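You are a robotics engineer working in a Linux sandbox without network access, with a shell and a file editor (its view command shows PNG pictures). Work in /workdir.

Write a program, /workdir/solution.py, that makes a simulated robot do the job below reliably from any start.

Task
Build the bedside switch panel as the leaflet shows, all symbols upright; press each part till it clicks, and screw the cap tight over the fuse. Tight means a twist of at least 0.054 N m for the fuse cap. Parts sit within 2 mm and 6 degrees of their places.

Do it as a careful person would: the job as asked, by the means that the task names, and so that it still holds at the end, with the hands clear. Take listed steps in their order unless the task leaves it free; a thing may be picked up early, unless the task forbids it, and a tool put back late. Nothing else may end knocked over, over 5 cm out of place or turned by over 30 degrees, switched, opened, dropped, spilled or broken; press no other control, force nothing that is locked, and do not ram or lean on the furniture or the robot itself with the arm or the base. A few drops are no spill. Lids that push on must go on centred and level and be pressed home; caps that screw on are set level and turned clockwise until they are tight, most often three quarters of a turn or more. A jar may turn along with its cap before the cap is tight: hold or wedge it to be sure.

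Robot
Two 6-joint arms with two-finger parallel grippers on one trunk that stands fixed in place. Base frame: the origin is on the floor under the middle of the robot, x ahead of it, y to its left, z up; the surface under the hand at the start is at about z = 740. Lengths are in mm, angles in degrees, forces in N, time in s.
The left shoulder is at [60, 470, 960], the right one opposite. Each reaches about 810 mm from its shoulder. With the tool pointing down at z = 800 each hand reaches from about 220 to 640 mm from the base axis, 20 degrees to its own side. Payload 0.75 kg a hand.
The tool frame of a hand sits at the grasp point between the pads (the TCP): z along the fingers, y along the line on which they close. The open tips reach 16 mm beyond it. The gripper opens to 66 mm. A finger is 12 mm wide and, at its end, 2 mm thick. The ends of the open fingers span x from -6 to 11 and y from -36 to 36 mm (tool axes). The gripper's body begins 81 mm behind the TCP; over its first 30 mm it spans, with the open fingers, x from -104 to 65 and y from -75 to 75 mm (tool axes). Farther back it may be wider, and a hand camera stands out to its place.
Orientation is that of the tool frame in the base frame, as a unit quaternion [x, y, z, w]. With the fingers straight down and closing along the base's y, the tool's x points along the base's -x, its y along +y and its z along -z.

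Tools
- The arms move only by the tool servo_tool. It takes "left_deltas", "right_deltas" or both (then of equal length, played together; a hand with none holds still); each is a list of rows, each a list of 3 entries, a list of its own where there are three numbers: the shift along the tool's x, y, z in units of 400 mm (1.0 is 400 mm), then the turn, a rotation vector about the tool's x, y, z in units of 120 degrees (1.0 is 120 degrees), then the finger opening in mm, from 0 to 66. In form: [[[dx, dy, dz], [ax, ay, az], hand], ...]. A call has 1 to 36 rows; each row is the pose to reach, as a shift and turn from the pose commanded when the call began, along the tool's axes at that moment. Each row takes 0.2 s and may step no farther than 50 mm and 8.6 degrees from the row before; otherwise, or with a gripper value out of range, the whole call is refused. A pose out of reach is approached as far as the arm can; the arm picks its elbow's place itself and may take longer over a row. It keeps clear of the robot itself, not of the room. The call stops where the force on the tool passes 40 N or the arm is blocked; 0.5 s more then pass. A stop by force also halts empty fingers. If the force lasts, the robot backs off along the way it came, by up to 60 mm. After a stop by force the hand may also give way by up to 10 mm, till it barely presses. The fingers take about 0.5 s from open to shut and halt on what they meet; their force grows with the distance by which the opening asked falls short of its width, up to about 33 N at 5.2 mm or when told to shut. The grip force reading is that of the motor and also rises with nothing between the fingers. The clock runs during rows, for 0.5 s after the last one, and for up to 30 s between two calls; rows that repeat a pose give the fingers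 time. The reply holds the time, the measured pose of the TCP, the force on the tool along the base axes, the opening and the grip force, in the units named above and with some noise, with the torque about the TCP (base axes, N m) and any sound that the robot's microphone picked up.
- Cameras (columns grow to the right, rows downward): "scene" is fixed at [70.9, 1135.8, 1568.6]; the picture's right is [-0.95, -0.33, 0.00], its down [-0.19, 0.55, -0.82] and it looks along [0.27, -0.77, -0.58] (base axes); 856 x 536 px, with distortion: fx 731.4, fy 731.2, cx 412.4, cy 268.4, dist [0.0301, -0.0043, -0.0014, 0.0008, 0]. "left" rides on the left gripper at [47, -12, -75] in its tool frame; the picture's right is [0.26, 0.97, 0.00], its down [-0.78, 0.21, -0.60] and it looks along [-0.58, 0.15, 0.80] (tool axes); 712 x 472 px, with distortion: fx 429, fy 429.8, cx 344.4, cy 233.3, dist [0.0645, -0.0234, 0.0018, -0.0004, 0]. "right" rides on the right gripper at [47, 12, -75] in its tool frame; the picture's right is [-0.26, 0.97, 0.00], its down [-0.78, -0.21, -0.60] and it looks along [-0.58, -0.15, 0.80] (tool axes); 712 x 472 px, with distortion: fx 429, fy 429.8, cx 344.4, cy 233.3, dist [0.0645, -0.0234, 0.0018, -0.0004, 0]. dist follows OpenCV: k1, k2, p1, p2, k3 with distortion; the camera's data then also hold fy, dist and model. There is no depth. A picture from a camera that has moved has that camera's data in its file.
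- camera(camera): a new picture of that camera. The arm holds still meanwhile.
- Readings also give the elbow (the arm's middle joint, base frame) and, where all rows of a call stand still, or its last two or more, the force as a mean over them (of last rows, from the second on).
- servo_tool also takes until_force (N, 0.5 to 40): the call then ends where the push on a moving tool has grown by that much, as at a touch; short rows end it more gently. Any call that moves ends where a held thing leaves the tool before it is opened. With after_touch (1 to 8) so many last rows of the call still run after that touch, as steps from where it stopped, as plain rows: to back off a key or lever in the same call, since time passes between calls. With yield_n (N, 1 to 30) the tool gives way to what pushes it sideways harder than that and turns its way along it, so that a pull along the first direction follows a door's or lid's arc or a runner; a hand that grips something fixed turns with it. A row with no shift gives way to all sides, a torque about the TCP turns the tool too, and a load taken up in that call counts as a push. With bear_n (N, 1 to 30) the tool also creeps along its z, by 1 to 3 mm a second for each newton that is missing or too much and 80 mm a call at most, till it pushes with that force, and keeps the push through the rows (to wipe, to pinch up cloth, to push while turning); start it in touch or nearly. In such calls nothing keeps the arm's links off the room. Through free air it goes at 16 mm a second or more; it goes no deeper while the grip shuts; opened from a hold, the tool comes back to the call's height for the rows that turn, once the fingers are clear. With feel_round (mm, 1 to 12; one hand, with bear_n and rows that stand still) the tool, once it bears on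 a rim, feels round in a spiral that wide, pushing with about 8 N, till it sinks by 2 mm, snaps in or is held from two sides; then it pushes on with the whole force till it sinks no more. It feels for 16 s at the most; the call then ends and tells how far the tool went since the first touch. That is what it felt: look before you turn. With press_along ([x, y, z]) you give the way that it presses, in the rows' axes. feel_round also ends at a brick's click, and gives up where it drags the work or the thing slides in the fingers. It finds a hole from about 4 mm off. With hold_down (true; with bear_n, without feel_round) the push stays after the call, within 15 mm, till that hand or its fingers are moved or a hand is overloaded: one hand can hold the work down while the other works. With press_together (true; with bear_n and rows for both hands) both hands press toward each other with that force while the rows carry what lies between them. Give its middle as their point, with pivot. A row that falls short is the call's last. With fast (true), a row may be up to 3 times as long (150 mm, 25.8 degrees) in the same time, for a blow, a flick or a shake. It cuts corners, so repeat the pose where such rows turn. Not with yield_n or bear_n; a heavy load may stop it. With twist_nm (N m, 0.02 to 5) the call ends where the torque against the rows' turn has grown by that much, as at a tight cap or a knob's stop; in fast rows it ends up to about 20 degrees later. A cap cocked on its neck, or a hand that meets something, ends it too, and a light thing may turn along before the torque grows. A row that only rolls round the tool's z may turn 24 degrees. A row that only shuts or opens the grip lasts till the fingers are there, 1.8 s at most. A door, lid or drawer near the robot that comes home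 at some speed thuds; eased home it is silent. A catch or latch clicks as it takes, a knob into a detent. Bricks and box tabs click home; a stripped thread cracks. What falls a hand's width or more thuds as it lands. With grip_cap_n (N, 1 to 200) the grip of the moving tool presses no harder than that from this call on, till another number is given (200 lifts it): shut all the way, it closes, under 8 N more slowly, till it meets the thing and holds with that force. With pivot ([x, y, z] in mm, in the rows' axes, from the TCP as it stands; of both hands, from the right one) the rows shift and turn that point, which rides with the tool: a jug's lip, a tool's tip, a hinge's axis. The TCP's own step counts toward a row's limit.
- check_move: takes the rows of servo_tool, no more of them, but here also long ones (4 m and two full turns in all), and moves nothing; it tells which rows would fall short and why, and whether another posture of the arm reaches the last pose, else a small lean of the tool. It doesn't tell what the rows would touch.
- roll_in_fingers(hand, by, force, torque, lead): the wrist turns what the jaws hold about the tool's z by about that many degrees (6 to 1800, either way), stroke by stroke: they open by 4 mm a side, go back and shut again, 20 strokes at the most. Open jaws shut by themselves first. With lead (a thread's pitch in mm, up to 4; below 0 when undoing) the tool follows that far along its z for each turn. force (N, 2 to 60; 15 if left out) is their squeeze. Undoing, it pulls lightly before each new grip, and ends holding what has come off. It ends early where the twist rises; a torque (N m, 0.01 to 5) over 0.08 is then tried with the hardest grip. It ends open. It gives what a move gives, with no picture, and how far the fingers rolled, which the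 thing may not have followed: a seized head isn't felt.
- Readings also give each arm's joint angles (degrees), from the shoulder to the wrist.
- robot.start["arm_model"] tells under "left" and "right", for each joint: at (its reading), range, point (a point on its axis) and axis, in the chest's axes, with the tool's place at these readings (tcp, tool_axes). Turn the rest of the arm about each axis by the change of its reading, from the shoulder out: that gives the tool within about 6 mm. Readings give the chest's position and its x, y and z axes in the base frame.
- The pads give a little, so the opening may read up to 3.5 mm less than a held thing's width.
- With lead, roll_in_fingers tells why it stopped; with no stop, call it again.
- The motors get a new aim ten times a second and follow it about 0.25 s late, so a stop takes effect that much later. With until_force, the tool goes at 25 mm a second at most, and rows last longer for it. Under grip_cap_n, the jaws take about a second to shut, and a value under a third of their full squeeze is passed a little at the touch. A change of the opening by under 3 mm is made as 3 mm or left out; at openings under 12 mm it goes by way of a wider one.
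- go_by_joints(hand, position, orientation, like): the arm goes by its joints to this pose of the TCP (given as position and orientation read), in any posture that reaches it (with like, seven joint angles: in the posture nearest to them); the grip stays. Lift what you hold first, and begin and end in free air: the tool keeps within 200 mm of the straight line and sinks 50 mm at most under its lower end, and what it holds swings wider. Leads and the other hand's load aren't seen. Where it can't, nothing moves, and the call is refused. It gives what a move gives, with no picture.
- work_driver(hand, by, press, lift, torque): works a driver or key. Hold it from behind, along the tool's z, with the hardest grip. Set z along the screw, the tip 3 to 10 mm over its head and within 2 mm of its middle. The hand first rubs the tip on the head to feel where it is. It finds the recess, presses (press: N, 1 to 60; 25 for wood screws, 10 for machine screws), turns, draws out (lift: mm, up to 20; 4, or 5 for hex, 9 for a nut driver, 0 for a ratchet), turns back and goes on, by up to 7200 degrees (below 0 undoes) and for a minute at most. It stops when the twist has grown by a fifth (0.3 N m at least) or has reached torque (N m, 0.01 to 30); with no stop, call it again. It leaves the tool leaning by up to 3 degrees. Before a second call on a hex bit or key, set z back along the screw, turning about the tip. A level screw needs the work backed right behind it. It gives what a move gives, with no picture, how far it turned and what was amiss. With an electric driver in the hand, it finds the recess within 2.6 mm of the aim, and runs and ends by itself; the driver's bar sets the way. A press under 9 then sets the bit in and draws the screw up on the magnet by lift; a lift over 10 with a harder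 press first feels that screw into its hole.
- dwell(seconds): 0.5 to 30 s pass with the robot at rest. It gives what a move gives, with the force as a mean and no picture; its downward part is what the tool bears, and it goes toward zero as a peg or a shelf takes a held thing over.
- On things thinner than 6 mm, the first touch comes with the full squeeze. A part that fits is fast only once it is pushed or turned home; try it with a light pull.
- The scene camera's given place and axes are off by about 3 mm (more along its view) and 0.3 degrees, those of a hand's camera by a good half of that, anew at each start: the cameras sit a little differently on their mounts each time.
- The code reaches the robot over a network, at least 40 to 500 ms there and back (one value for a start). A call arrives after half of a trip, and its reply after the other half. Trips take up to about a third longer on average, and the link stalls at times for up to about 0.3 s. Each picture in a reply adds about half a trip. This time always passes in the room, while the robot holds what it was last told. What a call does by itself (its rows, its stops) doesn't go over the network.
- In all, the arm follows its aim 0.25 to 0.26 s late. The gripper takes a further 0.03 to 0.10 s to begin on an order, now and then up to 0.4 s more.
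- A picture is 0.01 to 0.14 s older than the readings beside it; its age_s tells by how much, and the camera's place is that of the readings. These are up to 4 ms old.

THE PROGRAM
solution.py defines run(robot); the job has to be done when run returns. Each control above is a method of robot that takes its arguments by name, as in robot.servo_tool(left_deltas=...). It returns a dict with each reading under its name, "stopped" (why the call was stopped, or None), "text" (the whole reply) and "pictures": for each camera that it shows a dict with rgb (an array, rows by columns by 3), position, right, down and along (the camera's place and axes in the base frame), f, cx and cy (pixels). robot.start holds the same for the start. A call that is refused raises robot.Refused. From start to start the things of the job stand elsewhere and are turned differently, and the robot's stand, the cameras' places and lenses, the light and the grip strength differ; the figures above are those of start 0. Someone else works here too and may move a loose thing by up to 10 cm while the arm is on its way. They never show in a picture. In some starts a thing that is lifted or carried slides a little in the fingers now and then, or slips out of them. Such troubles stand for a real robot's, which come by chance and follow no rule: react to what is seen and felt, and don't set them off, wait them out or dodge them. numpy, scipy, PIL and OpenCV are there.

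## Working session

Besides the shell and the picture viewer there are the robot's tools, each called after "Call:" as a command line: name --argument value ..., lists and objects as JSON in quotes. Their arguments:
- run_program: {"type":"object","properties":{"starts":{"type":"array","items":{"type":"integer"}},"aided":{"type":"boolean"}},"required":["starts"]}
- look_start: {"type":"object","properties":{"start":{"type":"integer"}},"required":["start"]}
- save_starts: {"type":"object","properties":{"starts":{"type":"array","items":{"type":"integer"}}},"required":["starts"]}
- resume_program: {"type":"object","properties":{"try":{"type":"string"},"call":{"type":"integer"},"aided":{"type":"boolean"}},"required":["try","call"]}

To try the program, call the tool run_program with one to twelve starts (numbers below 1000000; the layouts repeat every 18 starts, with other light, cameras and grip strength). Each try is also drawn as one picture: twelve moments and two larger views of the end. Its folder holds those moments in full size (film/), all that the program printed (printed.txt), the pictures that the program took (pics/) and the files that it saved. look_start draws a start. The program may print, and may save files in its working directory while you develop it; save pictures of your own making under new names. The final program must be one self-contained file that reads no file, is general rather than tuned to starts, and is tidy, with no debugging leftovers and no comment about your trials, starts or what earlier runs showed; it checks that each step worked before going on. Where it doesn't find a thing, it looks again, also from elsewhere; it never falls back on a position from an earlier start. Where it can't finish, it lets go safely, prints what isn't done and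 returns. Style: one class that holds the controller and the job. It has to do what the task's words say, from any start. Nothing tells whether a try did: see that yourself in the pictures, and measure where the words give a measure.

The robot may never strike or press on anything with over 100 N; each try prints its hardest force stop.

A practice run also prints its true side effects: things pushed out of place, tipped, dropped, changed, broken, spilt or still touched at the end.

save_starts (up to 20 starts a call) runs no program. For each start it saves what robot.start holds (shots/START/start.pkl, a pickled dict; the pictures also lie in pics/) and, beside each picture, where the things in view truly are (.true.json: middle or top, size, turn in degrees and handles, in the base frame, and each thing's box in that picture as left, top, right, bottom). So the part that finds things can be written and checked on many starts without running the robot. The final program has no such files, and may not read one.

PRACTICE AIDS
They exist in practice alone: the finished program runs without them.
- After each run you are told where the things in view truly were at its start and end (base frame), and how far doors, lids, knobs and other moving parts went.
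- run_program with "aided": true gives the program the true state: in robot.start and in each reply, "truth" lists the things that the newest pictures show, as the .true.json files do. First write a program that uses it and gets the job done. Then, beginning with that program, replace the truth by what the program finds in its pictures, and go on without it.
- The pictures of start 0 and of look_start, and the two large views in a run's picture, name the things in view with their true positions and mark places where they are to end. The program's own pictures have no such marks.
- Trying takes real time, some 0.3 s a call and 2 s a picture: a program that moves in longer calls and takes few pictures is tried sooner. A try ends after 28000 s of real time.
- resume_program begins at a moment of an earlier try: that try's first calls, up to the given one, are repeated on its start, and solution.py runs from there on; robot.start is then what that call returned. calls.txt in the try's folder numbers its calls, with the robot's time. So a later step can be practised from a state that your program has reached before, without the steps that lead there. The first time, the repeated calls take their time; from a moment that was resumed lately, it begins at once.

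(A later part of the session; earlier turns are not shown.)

```bash
cd /workdir && cat src/c_optics.py src/d_0init.py src/d_motion.py src/e_look.py src/f_fit.py
```

```text
# ---------------------------------------------------------------- pictures

FINGER = [np.array([(-7, 0.8, 16), (8, 0.8, 16), (-7, 3, 16), (8, 3, 16), (-21, 4, -55), (21, 5, -42), (-21, 20, -55),
                    (21, 26, -42)]),
          np.array([(18.5 + x, y, z - 53.5) for x, z in circle(10.7) for y in (6, 36)])]
# Against the mat: log of red over green, of blue over green, range of log brightness, share that glare may wash out.
TONES = {'mat': (0, 0, -0.7, 0.4, 0), 'dark': (0.16, 0.14, -0.7, 0, 0), 'sooty': (0.16, 0.14, -1.5, 0, 0),
         'black': (0.17, 0.12, -1.8, -0.4, 0), 'slate': (0.13, 0.16, -0.1, 0.4, 0), 'grey': (0.16, 0.14, 0.15, 0.55, 0),
         'steel': (0.17, 0.08, -0.2, 1.5, 0), 'white': (0.21, 0.05, 0.45, 1.5, 0.7), 'cream': (0.22, 0.02, 0, 1.5, 0.7),
         'pale': (0.21, 0.04, 0.3, 0.65, 0), 'gold': (0.48, -0.54, -0.6, 0.2, 0.2),
         'wood': (0.45, -0.29, -0.2, 0.5, 0.2), 'brown': (0.64, -0.27, -1, 0, 0.2), 'red': (1.5, 0, -0.6, 0.4, 0.7),
         'yellow': (0.37, -1.45, 0, 0.8, 0.7), 'green': (-0.78, -0.47, -0.5, 0.2, 0.6), 'blue': (-0.55, 0.62, -0.3, 0.5, 0.6)}
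# How far a fit may shift and turn a shape, along and about x, y and z.
FLAT, NEAR, FREE = np.array([[20, 20, 0.01, 0.01, 0.01, 20], [4, 4, 2, 0.3, 0.3, 2], [20] * 6])
HELD, PINCHED = np.array([[2, 2, 2, 5, 5, 5], [0.7, 1, 0.3, 0.5, 5, 0.5]])


def project(picture, camera, points):
    image = apply(inv(camera), points) @ picture.lens.T
    return image[..., :2] / np.maximum(image[..., 2:], 1)


def sample(image, pixels):
    pixels = np.float32(np.clip(pixels, -99, 9999))
    return np.float32(cv2.remap(image, pixels[..., 0], pixels[..., 1], cv2.INTER_LINEAR))


def shows(picture, pixels):
    return sample(picture.mask, pixels[None])[0] > 0.9


def blur(image, sigma):
    return cv2.GaussianBlur(image, (0, 0), sigma)


def given_camera(shot):
    pose = shift(*shot['position'])
    pose[:3, :3] = Rotation.from_matrix(np.transpose([shot['right'], shot['down'], shot['along']])).as_matrix()
    return pose


def tones(rgb):
    """Hue and brightness of each pixel against those of the green mat near it."""
    red, green, blue = np.moveaxis(np.log(blur(rgb, 0.8) + 6), -1, 0)
    tone = np.dstack([red - green, blue - green, (red + green + blue) / 3])
    few = tone[4::8, 4::8]
    greenish = (abs(few[..., 0] + few[..., 1] + 0.32) < 0.13) & (abs(few[..., 0] - few[..., 1] + 0.07) < 0.25)
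    usual = np.median(np.vstack([few[greenish & (few[..., 2] > 3.7)], [(-0.19, -0.12, 4.65)] * 20]), 0)
    weight = np.float32(likeness(few - usual, 'mat'))[..., None]
    near = (blur((few - usual) * weight, 10) / (blur(weight, 10)[..., None] + 0.05))
    return np.float32(tone - usual - cv2.resize(near, tone.shape[1::-1]))


def likeness(tone, colour, shade=0.0):
    """From 0 to 1: how well tones suit a colour; shade allows for darker faces."""
    red, blue, low, high, wash = TONES[colour]
    gap, fade = tone[..., :2] - np.float32([red, blue]), np.float32([0.17 - red, 0.1 - blue])
    if wash:
        gap = (gap - np.clip(gap @ fade / (fade @ fade), 0, wash)[..., None] * fade) / (1 + wash)
    excess = tone[..., 2] - np.clip(tone[..., 2], low - shade, high)
    return np.exp(-200 * (gap[..., 0] ** 2 + gap[..., 1] ** 2) - 35 * excess ** 2)


def square(point, reach):
    return point[0] - reach, point[0] + reach, point[1] - reach, point[1] + reach


# ---------------------------------------------------------------- the work area

AREA = (255, 690, -620, 600)
MAP_X, MAP_Y = np.arange(100, 900, 2.5), np.arange(-800, 800, 2.5)
SURVEY = [(340, 0), (570, 10), (590, 180), (340, 130), (340, 260), (590, 350), (340, 390), (340, 520), (580, 510)]
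PANEL_VIEWS = [(270, -70, -10), (200, -20, 10), (200, 25, -25), (240, 70, -10)]  # distance, turn, lean
FINGER_POINTS = np.array([(x, y, z) for z, xs, ys in ((16, (-6, 0.5, 7), (0, 3)), (6, (-8, 1, 11), (0, 6)),
                                                      (-6, (-11, 2, 15), (0, 9)), (-22, (-14, 2, 19), (0, 14)))
                          for x in xs for y in ys], float)
BODY_POINTS = np.array([(x, y, -81) for x in (-104, -70, -36, 0, 33, 65) for y in (-75, -38, 0, 38, 75)]
                       + [(x, y, -45) for x in (-20, 35) for y in (-56, -30, 30, 56)], float)


def cells(points):
    """Indices of points in a map of the work area."""
    return tuple(np.clip(np.round((points[..., k] - axis[0]) / 2.5).astype(int), 0, len(axis) - 1)
                 for k, axis in enumerate((MAP_X, MAP_Y)))


def stamp(things):
    """Map of the heights of these things."""
    heights = np.zeros((len(MAP_X), len(MAP_Y)), np.float32)
    solids = [apply(thing.pose, solid) for thing in things for _, solid in thing.shape.solids]
    for corners in sorted(solids, key=lambda corners: corners[:, 2].max()):
        cv2.fillConvexPoly(heights, cv2.convexHull(np.int32(cells(corners)[::-1]).T.copy()), corners[:, 2].max() - TABLE)
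    return heights


def spread(heights, reach):
    size = 2 * round(reach / 2.5) + 1
    return cv2.dilate(heights, cv2.getStructuringElement(cv2.MORPH_ELLIPSE, (size, size)))


def lowest(poses, points, heights):
    """How far the lowest of some points that ride on each pose stays above a map."""
    places = apply(poses, points)
    return (places[..., 2] - TABLE - heights[cells(places)]).min(-1)


def finger_points(opening):
    points = FINGER_POINTS + opening / 2 * Y
    return np.vstack([points, points * [1, -1, 1]])


def foot_points(shape):
    """Points all over the box round a shape."""
    return np.array(list(product(*(np.linspace(low, high, int((high - low) / 20) + 2)
                                   for low, high in zip(shape.corners.min(0), shape.corners.max(0))))))


class Setback(Exception):
    """A step that didn't work out."""


class PanelBuilder:
    """Controller and job."""

    def __init__(self, robot):
        self.robot, self.random = robot, np.random.default_rng(0)
        self.snaps = self.pops = 0  # how often a part was heard to click home and to spring loose
        self.arms = {hand: Record(errors=0 * ERROR_SPREAD, opening=66.0, held=None, parked=False, barred=[])
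                     for hand in SIDE}
        self.note(robot.start)
        for hand, arm in self.arms.items():
            arm.mount = inv(arm.read) @ given_camera(robot.start['pictures'][hand])
            self.lose_aim(hand)
        self.panel, self.block = new_thing('base'), new_thing('block')
        self.parts = [new_thing(kind, seat) for kind, seat in LEAFLET]
        self.things = [self.panel, self.block, *self.parts]
        self.clutter = stamp([]) + 80  # how high unknown things may stand
        self.mat = stamp([]) > 0  # where things may be put down
        self.brim = np.inf  # the y from which on the table may be pale
        self.lane = stamp([]) > 0  # what has to stay free for the base to pass
        self.sightings = []  # of big parts, on which the arms are calibrated
        self.moored = False  # whether the base has come to where it is worked on
        self.setbacks = 0  # in the present step; the more there were, the more its plans vary
        self.blocked = None  # a part for which no grip was free
        self.seen = None  # the panel's pose as the working arm last saw it, that arm's errors included
        self.berth = None  # where the panel is to go, till it is there

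    def part(self, kind):
        return next(thing for thing in self.things if thing.kind == kind)

    # ------------------------------------------------------------ moving

    def note(self, reply):
        """Takes in the readings of a reply."""
        self.reply = reply
        sounds = ' '.join(re.findall('heard: .*', reply['text']))
        self.snaps += sounds.count('snap') + sounds.count('click')
        self.pops += sounds.count('pop')
        for hand, arm in self.arms.items():
            pose = shift(*reply[hand + '_position'])
            pose[:3, :3] = Rotation.from_quat(reply[hand + '_orientation']).as_matrix()
            arm.read, arm.q = pose, inverse(hand, pose)
            arm.width, arm.force = reply[hand + '_gripper_width'], np.array(reply[hand + '_contact_force'])
            arm.twist = -pose[:3, 2] @ reply[hand + '_wrist_torque']
            if arm.held:
                arm.held.pose = self.tool(hand) @ inv(arm.grip)

    @staticmethod
    def other(hand):
        return 'left' if hand == 'right' else 'right'

    def tool(self, hand):
        arm = self.arms[hand]
        return true_tool(hand, arm.errors, arm.q)

    def angles(self, hand, pose):
        return read_angles(hand, self.arms[hand].errors, pose)

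    def send(self, hand, aims, opening=None, **options):
        """Plays aims (poses as the robot reads them) in rows that it accepts. False if it was stopped."""
        arm = self.arms[hand]
        arm.opening = arm.opening if opening is None else float(opening)
        poses = []
        for last, aim in zip([arm.aim] + aims, aims):
            poses += list(line(last, aim, 48, 8.3))
        while poses:
            now, poses = poses[:36], poses[36:]
            steps = to_vector(inv(arm.aim) @ np.array(now))
            rows = [[(step[:3] / 400).tolist(), (step[3:] / 120).tolist(), arm.opening] for step in steps]
            self.note(self.robot.servo_tool(**{hand + '_deltas': rows}, **options))
            arm.aim = now[-1]
            short = re.findall(r'out of reach.*?row (\d+)', self.reply['text'])
            arm.barred += [inverse(hand, now[int(row) - 1]) for row in short]
            halted = self.reply['stopped'] or short
            if halted:
                self.lose_aim(hand)
            if arm.held and arm.width < 0.6 * arm.hold - 0.5:
                arm.held.fallen, arm.held.checked, arm.held = True, False, None
                raise Setback('it slipped out of the fingers')
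            if halted:
                return False
        return True

    def lose_aim(self, hand):
        """After a stop the robot's aim is about where the arm stands; the next moves will tell better."""
        arm = self.arms[hand]
        arm.aim, arm.doubt = arm.read, 1.0

    def follow(self, hand, path, opening=None, push=None, **options):
        """Moves through joint angles, leading each joint by its lag and by what it takes to push with some force."""
        arm = self.arms[hand]
        aims, before, q, way = [], arm.q, arm.q, 0
        for goal, force in zip(path, np.broadcast_to(0 if push is None else push, (len(path), 3))):
            sag, band = joint_lag(goal)
            way = np.clip(way + (goal - q) / 0.12, -1, 1)
            aims.append(forward(hand, goal + sag + band * way + JOINT_GIVE * (levers(hand, goal) @ force)))
            q = goal
        if not self.send(hand, aims, opening, **options):
            return False
        if push is not None:
            arm.doubt = 1.0
        elif abs(arm.force[2]) < 12:
            aim = inverse(hand, arm.aim)
            gap = arm.q - (np.clip(before, aim - sag - band, aim - sag + band) if len(path) == 1 else q)
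            arm.aim = forward(hand, aim + (arm.doubt if abs(gap).max() < 1 else 0.9) * gap)
            arm.doubt = max(0.3, arm.doubt * 0.65)
        return True

    def wiggle(self, hand, pose, down, across):
        """Pushes down at a pose while a sideways force goes round twice and dies away."""
        angles, sizes = np.arange(16) * np.pi / 4, across * np.interp(range(16), (0, 2, 10, 15), (0, 1, 1, 0))
        forces = np.c_[sizes * np.cos(angles), sizes * np.sin(angles), np.full(16, -down)]
        return self.follow(hand, [self.angles(hand, pose)] * 16, push=forces)

    def slide(self, hand, pose, opening=None, step=25, **options):
        """Moves the tool straight to a true pose."""
        path = self.angles(hand, line(self.tool(hand), pose, step))
        if np.isnan(path).any():
            raise Setback('that is out of reach')
        return self.follow(hand, path, opening, **options)

    def travel(self, hand, pose, opening=None, parking=False):
        """Takes the tool to a true pose, over all that stands between, and no higher than need be."""
        arm, start = self.arms[hand], self.tool(hand)
        if not parking and not self.arms[self.other(hand)].parked:
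            self.park(self.other(hand))
        arm.parked, heights, opening = parking, self.terrain(arm.held).wide, None if arm.held else opening
        points = [BODY_POINTS, finger_points(arm.width), finger_points(arm.opening if opening is None else opening)]
        points = np.vstack(points + ([apply(inv(arm.grip), foot_points(arm.held.shape))] if arm.held else []))
        mid = between(start, pose, 0.5)[:3, 3]
        inward = tool_at(shoulder(hand) + 400 * unit((mid - shoulder(hand)) * [1, 1, 0]) - 60 * Z, 180)
        for via, level in product(([], [inward]), TABLE + np.arange(0, 200, 15)):
            stops = [shift(z=max(0, level - end[2, 3])) @ end for end in [start, *via, pose]]
            way = np.vstack([self.sweep(hand, *pair) for pair in zip(stops, stops[1:])])
            if (self.room(hand, way) > -4).all() and lowest(way, points, heights).min() > 4:
                break
        else:
            raise Setback('there is no free way')
        path = [line(start, stops[0], 20), way, line(stops[-1], pose, 15)]
        path = [leg for leg, last in zip(path, (start, None, stops[-1])) if last is None or apart(last, leg[-1])[0] > 1]
        if not self.follow(hand, self.angles(hand, np.vstack(path)), opening):
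            raise Setback('the arm was stopped on its way')

    def sweep(self, hand, start, goal):
        """Poses from one to another with all joints turning evenly and the height changing evenly."""
        ends, errors = self.angles(hand, np.array([start, goal])), self.arms[hand].errors
        if np.isnan(ends).any():
            return goal[None] * np.nan
        way = forward(hand, np.linspace(*ends, 21))
        distance, angle = apart(way[:-1], way[1:])
        count = int(20 * max(distance.max() / 36, angle.max() / 7.6)) + 2
        way = true_tool(hand, errors, np.linspace(*ends, count))
        way[:, 2, 3] = np.linspace(start[2, 3], goal[2, 3], count)
        return way[1:]

    def park(self, hand):
        """Takes a hand out of the way of the other."""
        self.travel(hand, tool_at([330, SIDE[hand] * 520, 980], 180), 66, parking=True)

    def settle(self, hand, pose, within=1.0, tries=4, **options):
        """Slides to a pose and corrects till the fingertips are that near it."""
        for _ in range(tries):
            if not self.slide(hand, pose, **options):
                return False
            miss = (self.tool(hand) - pose) @ [0, 0, TIP, 1]
            if norm(miss[:3] * [1, 1, 0.7]) < within:
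                break
        return True

    def fingers(self, hand, opening, **options):
        """Sets the fingers and waits for them."""
        self.send(hand, [self.arms[hand].aim] * 3, opening, **options)
        return self.arms[hand].width

    # ------------------------------------------------------------ pictures

    def camera(self, picture):
        """True pose of the camera that took a picture."""
        if picture.hand not in self.arms:
            return picture.given
        arm = self.arms[picture.hand]
        return true_tool(picture.hand, arm.errors, picture.q) @ arm.mount @ from_vector(arm.errors[12:])

    def snap(self, hand):
        return self.develop(hand, self.robot.camera(camera=hand)['pictures'][hand])

    def develop(self, hand, shot):
        """A picture freed of distortion, with a mask of what the fingers leave to be seen."""
        lens = np.array([[shot['f'], 0, shot['cx']], [0, shot['fy'], shot['cy']], [0, 0, 1]])
        rgb = cv2.undistort(np.float32(shot['rgb']) + 1, lens, np.array(shot['dist']))
        tone = np.float16(tones(rgb))
        picture = Record(hand=hand, lens=lens, rgb=np.uint8(blur(rgb, 0.6) * 0.996), tone=tone, given=given_camera(shot))
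        packed = cache(lambda colour: cv2.dilate(np.uint8(255 * likeness(np.float32(tone), colour)), np.ones((3, 3))))
        picture.likes = lambda colour: packed(colour) / np.float32(255)
        picture.mask = cv2.erode(np.float32(rgb[..., 0] > 0.99), np.ones((9, 9)), borderValue=0)
        if hand in self.arms:
            arm = self.arms[hand]
            picture.q = inverse(hand, picture.given @ inv(arm.mount))
            for solid, side in product(FINGER, (-1, 1)):
                corners = project(picture, arm.mount @ from_vector(arm.errors[12:]),
                                  (solid + arm.width / 2 * Y) * [1, side, 1])
                cv2.fillConvexPoly(picture.mask, cv2.convexHull(np.int32(corners)), 0)
            if not arm.held:
                picture.mask = cv2.erode(picture.mask, np.ones((21, 21)))
        return picture

    def look(self, hand, point, distance, bearing=None, lean=-10):
        """A picture of a point from about this distance, bearing and lean; None if the arm can't take one."""
        arm = self.arms[hand]
        bearings, leans = (grid.ravel() for grid in np.meshgrid(np.arange(0, 360, 15), np.arange(-30, 31, 10)))
        sight = apply(arm.mount, np.array([0, -0.25, 0.97]) * distance)[0]
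        poses = tool_at(point, bearings, leans) @ shift(*(TIP * Z - sight))
        cost = self.effort(hand, poses, 66, self.terrain(), 20) + abs(leans - lean) / 30
        cost += abs(self.angles(hand, poses) - arm.q).sum(-1) / 300 if bearing is None \
            else abs(wrap(bearings - bearing)) / 40
        if not np.isfinite(cost).any():
            return None
        self.travel(hand, poses[np.nanargmin(cost)], 66)
        picture = self.snap(hand)
        if arm.held:
            picture.mask *= 1 - self.covered(picture, [arm.held])
        return picture

    def survey(self, hand, skew=0):
        """Pictures of a hand's half of the table."""
        side = SIDE[hand]
        pictures = [self.look(hand, [x, side * y, TABLE], 340, 180 + side * (skew - (470 - y) / 12)) for x, y in SURVEY]
        return [picture for picture in pictures if picture]

    def views(self, hand, point, distance, turns):
        """Pictures of a point from several sides, given as turns from the way that the arm comes, and leans."""
        way = shoulder(hand) - point
        pictures = [self.look(hand, point, distance, np.degrees(np.arctan2(way[1], way[0])) + angle, lean)
                    for angle, lean in turns]
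        return [picture for picture in pictures if picture]

    # ------------------------------------------------------------ fitting shapes to edges

    def seen_edges(self, picture, camera, thing, pose, others=()):
        """Indices of the edge points of a thing that nothing known hides from the camera."""
        shape = thing.shape
        ways = unit((inv(pose) @ camera)[:3, 3] - shape.points)
        facing = np.einsum('nfk,nk->nf', shape.faces, ways) > 0.03
        rounded = (shape.faces[:, 0] * shape.faces[:, 1]).sum(-1) > 0.6
        index = np.nonzero((~rounded | (facing[:, 0] != facing[:, 1]))
                           & shows(picture, project(picture, camera, apply(pose, shape.points))))[0]
        for planes, place in [(shape.planes, pose)] + [(other.shape.planes, other.pose) for other in others]:
            move = inv(place) @ pose
            hits = cast(planes, apply(move, shape.points[index]), ways[index] @ move[:3, :3].T, 0.15)
            index = index[np.isinf(hits).all(1)]
        return index

    def match_edges(self, picture, camera, shape, pose, index, reach, hub):
        """For edge points: how a small move of the thing about a hub shifts each across its edge, how far off the
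        picture has that edge (pixels), and how distinct it is there."""
        points = apply(pose, shape.points[index])
        at = project(picture, camera, points)
        along = unit(project(picture, camera, points + 0.1 * shape.along[index] @ pose[:3, :3].T) - at)
        across = along @ [[0, 1], [-1, 0]]
        rates = np.stack([((project(picture, camera, points + 0.01 * axis) - at) * across).sum(-1) / 0.01
                          for axis in (X, Y, Z)], -1)
        rates = np.c_[rates, np.radians(np.cross(points - hub, rates))]
        steps = np.arange(-int(2.5 * reach) - 3, int(2.5 * reach) + 3.1, 0.5)
        profile = sum(sample(picture.rgb, at[:, None] + steps[:, None] * across[:, None] + k * along[:, None])
                      for k in (-2, 0, 2)) / 3
        slope = norm(profile[:, 2:] - profile[:, :-2], axis=-1)
        low, peak, high, steps = slope[:, :-2], slope[:, 1:-1], slope[:, 2:], steps[2:-2]
        merit = (peak > low) * (peak >= high) * peak / (peak + 8) * np.exp(-0.3 * (steps / reach) ** 2)
        best = np.arange(len(at)), merit.argmax(1)
        low, peak, high = low[best], peak[best], high[best]
        offset = steps[best[1]] + np.clip(0.25 * (low - high) / np.minimum(low - 2 * peak + high, -1e-6), -1, 1)
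        return rates, offset, (merit[best] > 0) * peak ** 2 / (peak ** 2 + 36)

    def fit(self, thing, pictures, freedom=FLAT, pose=None, others=(), reach=5.0, joint=None):
        """Shifts and turns a thing's shape onto its edges in pictures. freedom: the spread allowed along and about
        x, y and z, or the axes of a joint on the thing. Gives the pose, the share of edges met, their number and
        the fit's stiffness."""
        pose = start = thing.pose if pose is None else pose
        pivot, axes = (0 * Z, np.eye(3)) if joint is None else (joint[:3, 3], (pose @ joint)[:3, :3])
        axes = np.kron(np.eye(2), axes)
        cameras, stiff = [self.camera(picture) for picture in pictures], axes / np.square(freedom) @ axes.T
        for count, reach in enumerate(np.geomspace(reach, 1, 9)):
            if count in (0, 5):
                seen = [self.seen_edges(p, c, thing, pose, others) for p, c in zip(pictures, cameras)]
            hub = apply(pose, pivot)[0]
            parts = [self.match_edges(p, c, thing.shape, pose, index, reach, hub)
                     for p, c, index in zip(pictures, cameras, seen) if len(index)]
            if not parts:
                return Record(pose=start, share=0.0, count=0, stiff=stiff)
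            rates, offset, weight = (np.concatenate(part) for part in zip(*parts))
            gone = np.r_[hub - apply(start, pivot)[0], to_vector(pose @ inv(start))[3:]]
            step = np.zeros(6)
            for _ in range(4):
                pull = rates.T * weight / (1 + ((offset - rates @ step) / (0.6 * reach)) ** 2) / (2 * reach ** 2)
                step = np.linalg.solve(pull @ rates + stiff, pull @ offset - stiff @ gone)
            pose = shift(*hub) @ from_vector(step) @ shift(*-hub) @ pose
        return Record(pose=pose, share=(weight * (abs(offset) < 1.2)).mean(), count=len(weight), stiff=pull @ rates)
```

```bash
cd /workdir && cat src/g_calibrate.py src/h_search.py src/i_map.py src/j_plan.py
```

```text
    # ------------------------------------------------------------ calibration

    def sight(self, picture, thing, pose):
        """How a big part lies before a camera, if its edges show that well."""
        fit = self.fit(thing, [picture], FREE, pose, reach=7)
        fit = self.fit(thing, [picture], FREE, fit.pose, reach=2.5)
        if fit.share < 0.5 or fit.count < 0.2 * len(thing.shape.points):
            return []
        spread = 4 * inv(fit.stiff + 1e-3 * np.eye(6)) + np.diag([0.3] * 3 + [0.07] * 3) ** 2
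        return [Record(hand=picture.hand, q=picture.q, thing=thing, seen=inv(self.camera(picture)) @ fit.pose,
                       weight=inv(np.linalg.cholesky(spread)))]

    def calibrate(self, sightings):
        """Sets the arms' errors and the big parts' places so that the sightings agree. Gives each one's misfit."""
        things = list({id(sighting.thing): sighting.thing for sighting in sightings}.values())
        count = 2 * len(ERROR_SPREAD)

        def misfits(values):
            for arm, errors in zip(self.arms.values(), values[:count].reshape(2, -1)):
                arm.errors = errors * ERROR_SPREAD
            for thing, (x, y, yaw) in zip(things, values[count:].reshape(-1, 3)):
                thing.pose = shift(x, y, TABLE) @ turn('z', yaw)
            seen = np.array([self.camera(s) @ s.seen for s in sightings])
            held = np.array([s.thing.pose for s in sightings])
            gaps = np.c_[(seen - held)[:, :3, 3], to_vector(seen @ inv(held))[:, 3:]]
            gaps = np.einsum('nij,nj->ni', [s.weight for s in sightings], gaps)
            sizes = norm(gaps, axis=1, keepdims=True) + 1e-6
            return np.r_[(gaps * np.sqrt(np.log1p((sizes / limit) ** 2)) * limit / sizes).ravel(), values[:count]]

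        values = np.concatenate([arm.errors / ERROR_SPREAD for arm in self.arms.values()]
                                + [[*thing.pose[:2, 3], heading(thing.pose)] for thing in things])
        for limit in (30, 4):
            values = least_squares(misfits, values, method='lm', ftol=1e-3).x
        return norm(misfits(values)[:-count].reshape(-1, 6), axis=1)

    def calibrate_by(self, pictures, things, rough=False):
        """Calibrates on the big parts in these pictures; rough if the cameras may still be degrees off.
        Gives the sightings that agree and their share."""
        sightings = []
        for picture, thing in product(pictures, things):
            if len(self.seen_edges(picture, self.camera(picture), thing, thing.pose)) > 0.2 * len(thing.shape.points):
                poses = [thing.pose]
                if rough:
                    yaws = heading(thing.pose) + np.arange(-9, 10, 3)
                    poses = [pose for _, pose in self.search(thing, [picture], square(centre(thing), 50), yaws=yaws)]
                sightings += self.sight(picture, thing, poses[0]) if poses else []
        if not sightings:
            raise Setback('the big parts are not to be seen')
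        misfits = self.calibrate(sightings + self.sightings)
        good = [sighting for sighting, misfit in zip(sightings, misfits) if misfit < 4]
        return good, len(good) / len(sightings)

    def keep(self, sightings):
        """Keeps sightings for later calibrations, each tied to its part as that lies now."""
        places = {id(sighting.thing): Record(pose=sighting.thing.pose) for sighting in sightings}
        for sighting in sightings:
            sighting.thing = places[id(sighting.thing)]
        self.sightings += sightings

    # ------------------------------------------------------------ finding things by their colours

    def flatten(self, picture, image, xs, ys, height):
        """An image that belongs to a picture, as it falls on a level grid."""
        grid = np.array([[0, xs[1] - xs[0], xs[0]], [ys[1] - ys[0], 0, ys[0]], [0, 0, TABLE + height], [0, 0, 1]])
        return cv2.warpPerspective(image, picture.lens @ inv(self.camera(picture))[:3] @ grid, (len(ys), len(xs)),
                                   flags=cv2.INTER_LINEAR | cv2.WARP_INVERSE_MAP)

    def covered(self, picture, things):
        """Mask of the pixels that these things cover."""
        mask, camera = np.zeros_like(picture.mask), self.camera(picture)
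        for thing in things:
            corners = apply(thing.pose, thing.shape.corners)
            if apply(inv(camera), corners)[:, 2].min() > 10:
                cv2.fillConvexPoly(mask, cv2.convexHull(np.int32(project(picture, camera, corners))), 1)
        return mask

    def search(self, thing, pictures, region, others=(), odd=False, yaws=None):
        """Likely poses of a part in a region (x from, x to, y from, y to) as (score, pose), best first."""
        kind, shape = thing.kind, thing.shape
        step = np.clip(shape.radius / 10, 1.2, 4)
        half = int((shape.radius + 10) / step)
        span = np.arange(-half, half + 1) * step
        xs, ys = (np.arange(low + span[0], high - span[0], step) for low, high in (region[:2], region[2:]))
        pictures = [p for p in pictures if self.flatten(p, p.mask, xs[::4], ys[::4], 0).any()]
        masks = [p.mask * (1 - self.covered(p, [o for o in others if o.kind not in FLOORS])) for p in pictures]
        floors = [self.covered(p, [o for o in others if o.kind in FLOORS]) for p in pictures]

        @cache
        def layer(colour, height):
            total, seen = np.full((2, len(xs), len(ys)), 0.01, np.float32) * np.float32([0.3, 1])[:, None, None]
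            for picture, mask, floor in zip(pictures, masks, floors):
                likes = picture.likes(colour)
                if colour == 'mat' and floor.any():
                    likes = np.maximum(likes, floor * np.max([picture.likes(c) for c in ('gold', 'wood', 'slate')], 0))
                likes = self.flatten(picture, mask * likes, xs, ys, height)
                if ys[-1] > self.brim:
                    pale = self.flatten(picture, mask * picture.likes('pale'), xs, ys, height) * (ys > self.brim)
                    likes = np.maximum(likes, pale) if colour == 'mat' else likes * (1 - pale)
                total += likes
                seen += self.flatten(picture, mask, xs, ys, height)
            return total / seen

        def share(group, angle):
            spin = cv2.getRotationMatrix2D((half, half), float(angle), 1)
            return sum(cv2.filter2D(image, -1, cv2.warpAffine(np.float32(spots), spin, spots.shape))
                       for spots, image in group)[half:-half, half:-half]

        found = []
        for rest, lift in product(rests(thing, odd), (0, 10) if kind in ROUND or odd and kind in MODULES else (0,)):
            heights, solids = top_view(shape, rest, span, span)
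            colours, levels = np.array([colour for colour, _ in shape.solids])[solids], np.round(heights / 5) * 5 + lift
            ring = abs(ndimage.distance_transform_edt(heights < 0) * step - 6) < 3.5
            groups = [[(ring / ring.sum(), np.maximum(layer('mat', lift), layer('mat', levels.max())))]]
            for colour in set(colours[heights > 0]):
                own = (colours == colour) & (heights > 0)
                spots = [own & (levels == level) for level in set(levels[own])]
                spots = [spot for spot in spots if spot.sum() > 0.15 * own.sum()]
                groups.append([(spot / np.sum(spots), layer(colour, levels[spot][0])) for spot in spots])
            angles = np.arange(0, 360, 4 if shape.radius > 50 else 10) if yaws is None else yaws
            angles = angles[:1] if kind in ROUND and rest[2, 2] > 0.99 else angles
            scores = np.array([np.prod([share(group, angle) + 0.15 for group in groups], 0) for angle in angles])
            best = scores.max(0) ** (1 / len(groups)) - 0.15
            for i, j in zip(*np.nonzero((best > 0.33) & (best == ndimage.maximum_filter(best, half)))):
                place = shift(xs[half + i], ys[half + j], TABLE + lift) @ turn('z', angles[scores[:, i, j].argmax()])
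                trial = Record(shape=shape, pose=place @ rest)
                under = np.array([[*place[:2, 3], TABLE + 7]])
                gap = min((-depth_in(o.shape.planes, apply(inv(o.pose), under))[0] for o in others if o.kind in FLOORS),
                          default=99)
                borne = gap < (4 if lift else 14 if 0.5 < rest[2, 2] < 0.9 else np.inf)
                if borne and not any(overlap(trial, other) for other in others if other.shape.radius > shape.radius / 2):
                    found.append((best[i, j], trial.pose))
        return sorted(found, key=lambda item: -item[0])

    def others(self, thing, pose=None):
        """The other loose things whose places are known; with a pose, only those near it."""
        return [other for other in self.things if other is not thing and other.pose is not None and not other.fitted
                and (thing is not self.block or other.kind != 'fuse')
                and (pose is None or norm(centre(other) - pose[:3, 3]) < 40 + thing.shape.radius + other.shape.radius)]

    def ribs(self, pose, pictures):
        """From -1 to 1: how the knob's look speaks for a pose. Its side is striped along its axis; its ends are plain."""
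        lying, votes = abs(pose[2, 2]) < 0.5, []
        angles = np.arctan2(pose[2, 1], pose[2, 0]) + np.linspace(-1, 1, 25) * (0.6 if lying else np.pi)
        rings = [(11, 4), (11, 7), (11, 10)] if lying else [(radius, 15 * (pose[2, 2] > 0)) for radius in (6, 7, 8)]
        points = np.array([prism(radius * np.c_[np.cos(angles), np.sin(angles)], z) for radius, z in rings])
        for picture in pictures:
            pixels = project(picture, self.camera(picture), apply(pose, points))
            if shows(picture, pixels.reshape(-1, 2)).all():
                light = np.log(sample(picture.rgb, pixels).mean(-1) + 6)
                stripes, rest = np.diff(light.mean(0)).std(), np.diff(light - light.mean(0)).std()
                votes.append(np.clip((stripes - 2 * rest) / 0.04 if lying else 0.6 - stripes / 0.12, -1, 1))
        return np.mean(votes) if votes else 0.0

    def fit_near(self, thing, pictures, pose):
        """Fits a lying thing near a pose; a big one, whose parallel edges can mislead, from several beginnings."""
        others = self.others(thing, pose)
        best = self.fit(thing, pictures, FLAT, pose, others, reach=6)
        for x, y, yaw in sorted(product((0, -9, 9), (0, -9, 9), (0, -6, 6)), key=norm)[1:]:
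            if best.share > 0.8 or thing.shape.radius < 50 or len(pictures) > 3:
                break
            fit = self.fit(thing, pictures, FLAT, pose @ shift(x, y) @ turn('z', yaw), others, reach=7)
            best = max(best, fit, key=lambda fit: fit.share * min(fit.count, 100))
        if thing.kind == 'knob':
            best.share += 0.2 * self.ribs(best.pose, pictures)
        return best

    def trials(self, thing, pictures, region, odd=False, slack=0.0):
        """Poses that colours and edges speak for, as (merit, pose), best first; slack lets in poorer ones."""
        trials = []
        for score, pose in self.search(thing, pictures, region, self.others(thing), odd)[:20]:
            if trials and max(merit for merit, _ in trials) > score + 1.7 + slack:
                break
            fit = self.fit_near(thing, pictures, pose)
            if fit.count > 10 and fit.share > 0.45 - slack / 8:
                trials.append((score + 2 * fit.share, fit.pose))
        return sorted(trials, key=lambda trial: -trial[0])

    def find(self, thing, pictures, region, odd=False):
        """Gives a thing its likeliest pose in a region. False if none is good enough."""
        if thing.kind == 'fuse' and not thing.fallen:
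            return self.find(self.block, pictures, np.add(region, (-50, 50, -50, 50))) and self.find_fuse(pictures)
        trials = self.trials(thing, pictures, region, odd)
        if not trials:
            return False
        last, thing.pose = thing.pose, trials[0][1]
        if thing.known and last is not None:
            twins = thing.pose @ symmetries(thing)
            probes = [[0, 0], [0 if thing.kind in ROUND else 20, 0], [0, 20], [1, 1]]
            gaps = norm((twins - last) @ probes, axis=1).max(1)
            thing.pose, thing.known = twins[gaps.argmin()], gaps.min() < 8
        else:
            thing.known = False
        return True

    def share_out(self, pictures):
        """Finds all the modules that are not yet fitted, each at a place of its own."""
        things = [thing for thing in self.parts if thing.kind in MODULES and not thing.fitted]
        for thing in things:
            thing.pose, thing.known, thing.checked = None, False, False
        trials = [(merit, row, pose) for row, thing in enumerate(things)
                  for merit, pose in self.trials(thing, pictures, AREA, thing.fallen, 0.6)]
        places, poses, merits = [], {}, np.zeros((len(things), len(trials)))
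        for merit, row, pose in sorted(trials, key=lambda trial: -trial[0]):
            places.append(apply(pose, things[row].shape.middle)[0])
            column = (norm(np.subtract(places, places[-1]), axis=1) < 27).argmax()
            if not merits[row, column]:
                merits[row, column], poses[row, column] = merit, pose
        for row, column in zip(*linear_sum_assignment(merits, maximize=True)):
            things[row].pose = poses.get((row, column))

    def find_fuse(self, pictures):
        """Tells at which end of its block the fuse stands."""
        fuse = self.part('fuse')
        fit = max((self.fit(fuse, pictures, FLAT * [0.03, 0.03, 1, 1, 1, 0.001], self.block.pose @ shift(0, y, 4),
                            [self.block], reach=3) for y in (-44, 44)), key=lambda fit: fit.share * (fit.count > 10))
        if fit.share > 0.22:
            fuse.pose = fit.pose
        return fit.share > 0.22

    def read_face(self, thing, picture):
        """Tells by its marks which part a thing is and which way round it lies. False if they don't show."""
        camera, tone, readings = self.camera(picture), np.float32(picture.tone), []
        alike = next(group for group in (NARROW, WIDE, [thing.kind]) if thing.kind in group)
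        flips = symmetries(thing)
        twins = [part for part in self.parts if part.kind in alike and not part.fitted]
        for twin, pose in product(twins, thing.pose @ flips):
            way, size, places = MARKS[twin.kind]
            places, outward = np.array(places), -1 if thing.kind in ROUND else 1
            disc = prism([*circle(0.45 * size), *circle(0.85 * size)], 0)
            face = prism([*circle(5.5), *circle(7.5)], 0) if thing.kind in ROUND \
                else box(np.linspace(-7, 7, 5), np.linspace(-18, 18, 13), places[:1, 2])
            face, marks = (project(picture, camera, apply(pose, points))
                           for points in (face, np.vstack(places[:, None] + disc)))
            if outward * unit(camera[:3, 3] - pose[:3, 3]) @ pose[:3, 2] > 0.4 and shows(picture, marks).all():
                plain = np.median(sample(tone, face[None])[0, shows(picture, face)], 0)
                stand_out = (sample(tone, marks[None])[0].mean(0) - plain) @ way
                colour = twin.shape.solids[-1][0]
                suits = likeness(np.r_[plain[:2], TONES[colour][3]], colour) > 0.03
                readings.append((stand_out * suits + 1e-6 * (twin is thing), twin, pose))
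        if not readings:
            return False
        value, twin, pose = max(readings, key=lambda reading: reading[0])
        if thing.kind in ROUND:
            thing.pose, thing.known = pose if value > 0.2 else pose @ flips[1], True
        elif value > max(0.05, 2 * max((v for v, t, p in readings if t is twin and p is not pose), default=np.inf)):
            thing.pose, thing.known, thing.checked = twin.pose, twin.known, twin.checked
            twin.pose, twin.known, twin.checked = pose, True, True
        else:
            return False
        return True

    # ------------------------------------------------------------ free room and reach

    def find_brim(self, pictures):
        """Where, on the left, the green mat gives way to the pale table beside it."""
        xs = np.arange(*AREA[:2], 10)
        mat = np.max([self.flatten(p, p.likes('mat') * p.mask, xs, MAP_Y, 0) > 0.3 for p in pictures], 0)
        return MAP_Y[mat.mean(0) > 0.3].max() - 25

    def carve(self, pictures):
        """Lowers the bound on the height of unknown things wherever a picture sees past it to the table."""
        known = self.others(None)
        for picture in pictures:
            mat = np.maximum(picture.likes('mat') > 0.3, cv2.dilate(self.covered(picture, known), np.ones((9, 9))))
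            mat = cv2.morphologyEx(np.float32(mat), cv2.MORPH_CLOSE, np.ones((5, 5))) * picture.mask
            table = cv2.morphologyEx(np.maximum(mat, picture.likes('white') > 0.2), cv2.MORPH_CLOSE, np.ones((15, 15)))
            self.mat |= self.flatten(picture, mat, MAP_X, MAP_Y, 0) > 0.5
            for height in range(0, 80, 8):
                free = self.flatten(picture, mat, MAP_X, MAP_Y, height) > 0.5
                free |= (self.flatten(picture, table * picture.mask, MAP_X, MAP_Y, height) > 0.5) & (MAP_Y > self.brim)
                self.clutter[free] = np.minimum(self.clutter[free], height)
        self.clutter[:(self.mat.mean(1) > 0.3).argmax() + 4] = 0  # the table ends where the mat does

    def terrain(self, without=None):
        """Maps of how high things stand: as they are, and spread by a finger's and by a hand's margin."""
        leaflet = np.float32(np.clip(2.5 * (MAP_X - 750), 0, 300))[:, None]
        heights = np.maximum(np.maximum(self.clutter, leaflet), stamp(self.others(without)))
        return Record(heights=heights, near=spread(heights, 5), wide=spread(heights, 20))

    def room(self, hand, poses):
        """By about how many degrees the arm stays within its bounds at these poses; below zero where it can't."""
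        q = self.angles(hand, poses)
        room = np.minimum(q - JOINT_RANGE[0], JOINT_RANGE[1] - q).min(-1)
        for barred in self.arms[hand].barred:
            room = np.minimum(room, np.nan_to_num(abs(q - barred).max(-1), nan=99) - 7)
        return np.nan_to_num(np.minimum(room, (body_gap(hand, forward(hand, q)) - 14) / 1.5), nan=-99)

    def effort(self, hand, poses, openings=None, terrain=None, margin=0.0):
        """How awkward each tool pose is for an arm: inf if it is out of reach or, given a terrain, blocked."""
        lean = np.degrees(np.arccos(np.clip(-poses[..., 2, 2], -1, 1)))
        cost = np.where(lean < 50, (lean / 70) ** 2, np.inf)
        if terrain:
            for opening in np.unique(openings):
                some = np.isfinite(cost) & (openings == opening)
                body = lowest(poses[some], BODY_POINTS, terrain.wide) - margin
                tight, near = (lowest(poses[some], finger_points(opening), heights) - margin
                               for heights in (terrain.heights, terrain.near))
                cost[some] += np.where((body > 6) & (tight > 1), np.exp(-body.clip(0) / 12) + 0.6 * (near < 1), np.inf)
        some = np.isfinite(cost)
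        room = np.minimum(self.room(hand, poses[some]), self.room(hand, shift(z=50) @ poses[some]) + 3)
        cost[some] += np.where(room > 2, 1.5 * np.exp(-room.clip(0) / 9), np.inf)
        return cost

    # ------------------------------------------------------------ planning

    def seats(self, thing, panel):
        """The poses in which a part sits right on the panel."""
        spins = {'cover': (0, 180)}.get(thing.kind, range(0, 360, 15) if thing.kind in ROUND else (0,))
        return panel[..., None, :, :] @ thing.seat @ turn('z', np.array(spins))

    def fitting_efforts(self, thing, ways, panel):
        """The effort of fitting a part, for each hand and grip."""
        poses = self.seats(thing, panel)[..., None, :, :] @ ways.poses[ways.fits]
        efforts = np.full((2, *panel.shape[:-2], len(ways.fits)), np.inf)
        efforts[..., ways.fits] = [2 * self.effort(hand, poses).min(-2) for hand in SIDE]
        return efforts + ways.hidden

    def grip_efforts(self, thing, ways, poses, terrain):
        """The effort of taking or leaving a thing at each pose, for each hand and grip."""
        tools = poses[:, None] @ ways.poses
        level = abs(tools[..., 2, 1]) < 0.2
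        openings = np.broadcast_to(np.minimum(ways.widths + 15, 66), level.shape)
        efforts = np.full((2, *level.shape), np.inf)
        efforts[:, level] = [1 + self.effort(hand, tools[level], openings[level], terrain) for hand in SIDE]
        return efforts + norm(ways.poses[:, :2, 3], axis=-1) / 40 * (thing.kind in PLATES)

    def poised(self, tools):
        """What speaks for each hand and grip because the hand already hovers over it."""
        gaps = [apart(self.tool(hand), tools) for hand in SIDE]
        return np.array([0.4 * (distance < 150) * (angle < 25) for distance, angle in gaps])

    def places(self, thing, terrain):
        """Poses in which a thing can be put down on the mat, and what speaks against each."""
        blocked = (terrain.heights > 0) | ~self.mat | self.lane
        gaps = ndimage.distance_transform_edt(~blocked) * 2.5
        spots = np.array(list(product(np.arange(280, 660, 15), np.arange(-590, 600, 15), [TABLE])))
        spots = spots[gaps[cells(spots)] > np.ptp(thing.shape.corners, axis=0)[:2].min() / 2 + 12]
        goal = (self.panel.pose if self.berth is None else self.berth)[:3, 3]
        detour = (norm(spots - centre(thing), axis=1) + 0.5 * norm(spots - goal, axis=1)) / 600
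        detour += 0.6 * np.exp(-(gaps[cells(spots)] - thing.shape.radius).clip(0) / 15)
        chosen = []
        for index in np.argsort(detour):
            if len(chosen) < 50 and all(norm(spots[index] - spots[k]) > 14 + len(chosen) for k in chosen):
                chosen.append(index)
        tilts = [0] + {'knob': [-90, 90], 'cap': [-90, 90]}.get(thing.kind, [-86, 86] * (thing.kind in MODULES))
        turns = np.array([turn('z', yaw) @ resting(thing.shape, turn('y', tilt))
                          for yaw in range(0, 360, 20) for tilt in tilts])
        poses = (shift(*spots[chosen].T)[:, None] @ turns).reshape(-1, 4, 4)
        free = gaps[cells(apply(poses, foot_points(thing.shape)))].min(-1) > 10
        rolls = (abs(poses[:, 2, 2]) < 0.5) * (1.0 if thing.kind in ROUND else 0.1)
        return poses[free], (np.repeat(detour[chosen], len(turns)) + rolls)[free]

    def plan(self, thing, aside=False):
        """The next grip on a part, and where to put it down with it (None: it can be fitted with that grip)."""
        ways, terrain = grips(thing.kind), self.terrain(thing)
        if thing.kind in ROUND:
            thing.pose = thing.pose @ turn('z', np.degrees(np.arctan2(thing.pose[2, 1], thing.pose[2, 0])))
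        taking = self.grip_efforts(thing, ways, thing.pose[None], terrain)[:, 0] - self.poised(thing.pose @ ways.poses)
        taking += np.random.default_rng(self.setbacks).uniform(0, 0.4 * self.setbacks, taking.shape)
        holding = self.fitting_efforts(thing, ways, self.panel.pose if self.berth is None else self.berth)
        total, spot = taking + holding, None
        if aside or total.min() > 3.2:
            poses, drawback = self.places(thing, terrain)
            efforts = np.concatenate([self.grip_efforts(thing, ways, some, terrain)
                                      for some in np.array_split(poses, 12)], 1)
            for _ in range(3):
                onward = efforts + (drawback + (efforts + holding[:, None]).min((0, 2)).clip(max=30))[:, None]
                holding = np.minimum(holding, onward.min(1, initial=np.inf))
            if len(poses) and (aside or (taking + onward.min(1)).min() < total.min()):
                total, spot = taking + onward.min(1), poses[onward.argmin(1)]
        if not np.isfinite(total.min()) or aside and spot is None:
            self.blocked = thing
            raise Setback('there is no way to take it')
        side, way = np.unravel_index(total.argmin(), total.shape)
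        return Record(hand=list(SIDE)[side], grip=ways.poses[way], width=ways.widths[way],
                      spot=None if spot is None else spot[side, way])

    def crossings(self, poses, blocked):
        """How many points round the foot of the base lie on the blocked part of a map, at each pose."""
        foot = self.panel.shape.points[self.panel.shape.points[:, 2] < 1] * [1.08, 1.1, 1]
        return blocked[cells(apply(poses, foot))].sum(-1)

    def berth_efforts(self, berths):
        """The effort of fitting all parts with the base at each of these poses."""
        cost = np.zeros(len(berths))
        for thing in [thing for thing in self.parts if not thing.fitted]:
            ways = grips(thing.kind)
            ways.fits &= thing.kind not in ROUND or abs(ways.poses[:, 1, 1] - 1) < 1e-6
            ways.fits &= norm(ways.poses[:, :2, 3], axis=-1) < 50
            efforts = self.fitting_efforts(thing, ways, berths).min(-1)
            right = int(thing.kind == 'fuse' or thing.pose is not None and thing.pose[1, 3] < 0)
            cost += np.minimum(efforts[right], efforts[1 - right] + (30 if thing.kind in ('fuse', *PLATES) else 2.5))
        return cost

    def choose_berth(self):
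        """A place for the base at which both arms reach all seats, with little in the way."""
        turned = wrap(-90 - heading(self.panel.pose)) * np.array([0, 0.5, 1])
        berths = np.array([shift(x, y, TABLE) @ turn('z', heading(self.panel.pose) + angle)
                           for x, y, angle in product(range(350, 460, 15), range(-60, 140, 15), turned)])
        distance, angle = apart(self.panel.pose, berths)
        cost = self.berth_efforts(berths) + distance / 150 + angle / 40
        fixed = (self.clutter > 8) | ~self.mat | (stamp([t for t in self.others(None) if t.kind in FLOORS]) > 0)
        small = np.array([centre(thing) for thing in self.others(None) if thing.kind in SMALL])
        for index in np.nonzero(np.isfinite(cost))[0]:
            way = np.array([between(self.panel.pose, berths[index], share) for share in np.linspace(0.2, 1, 5)])
            swept = (abs(apply(inv(way), small.reshape(-1, 3))[..., :2]) < (140, 118)).all(-1).any(0)
            cost[index] += 0.7 * (self.crossings(way, fixed).sum() + swept.sum())
        return berths[cost.argmin()]
```

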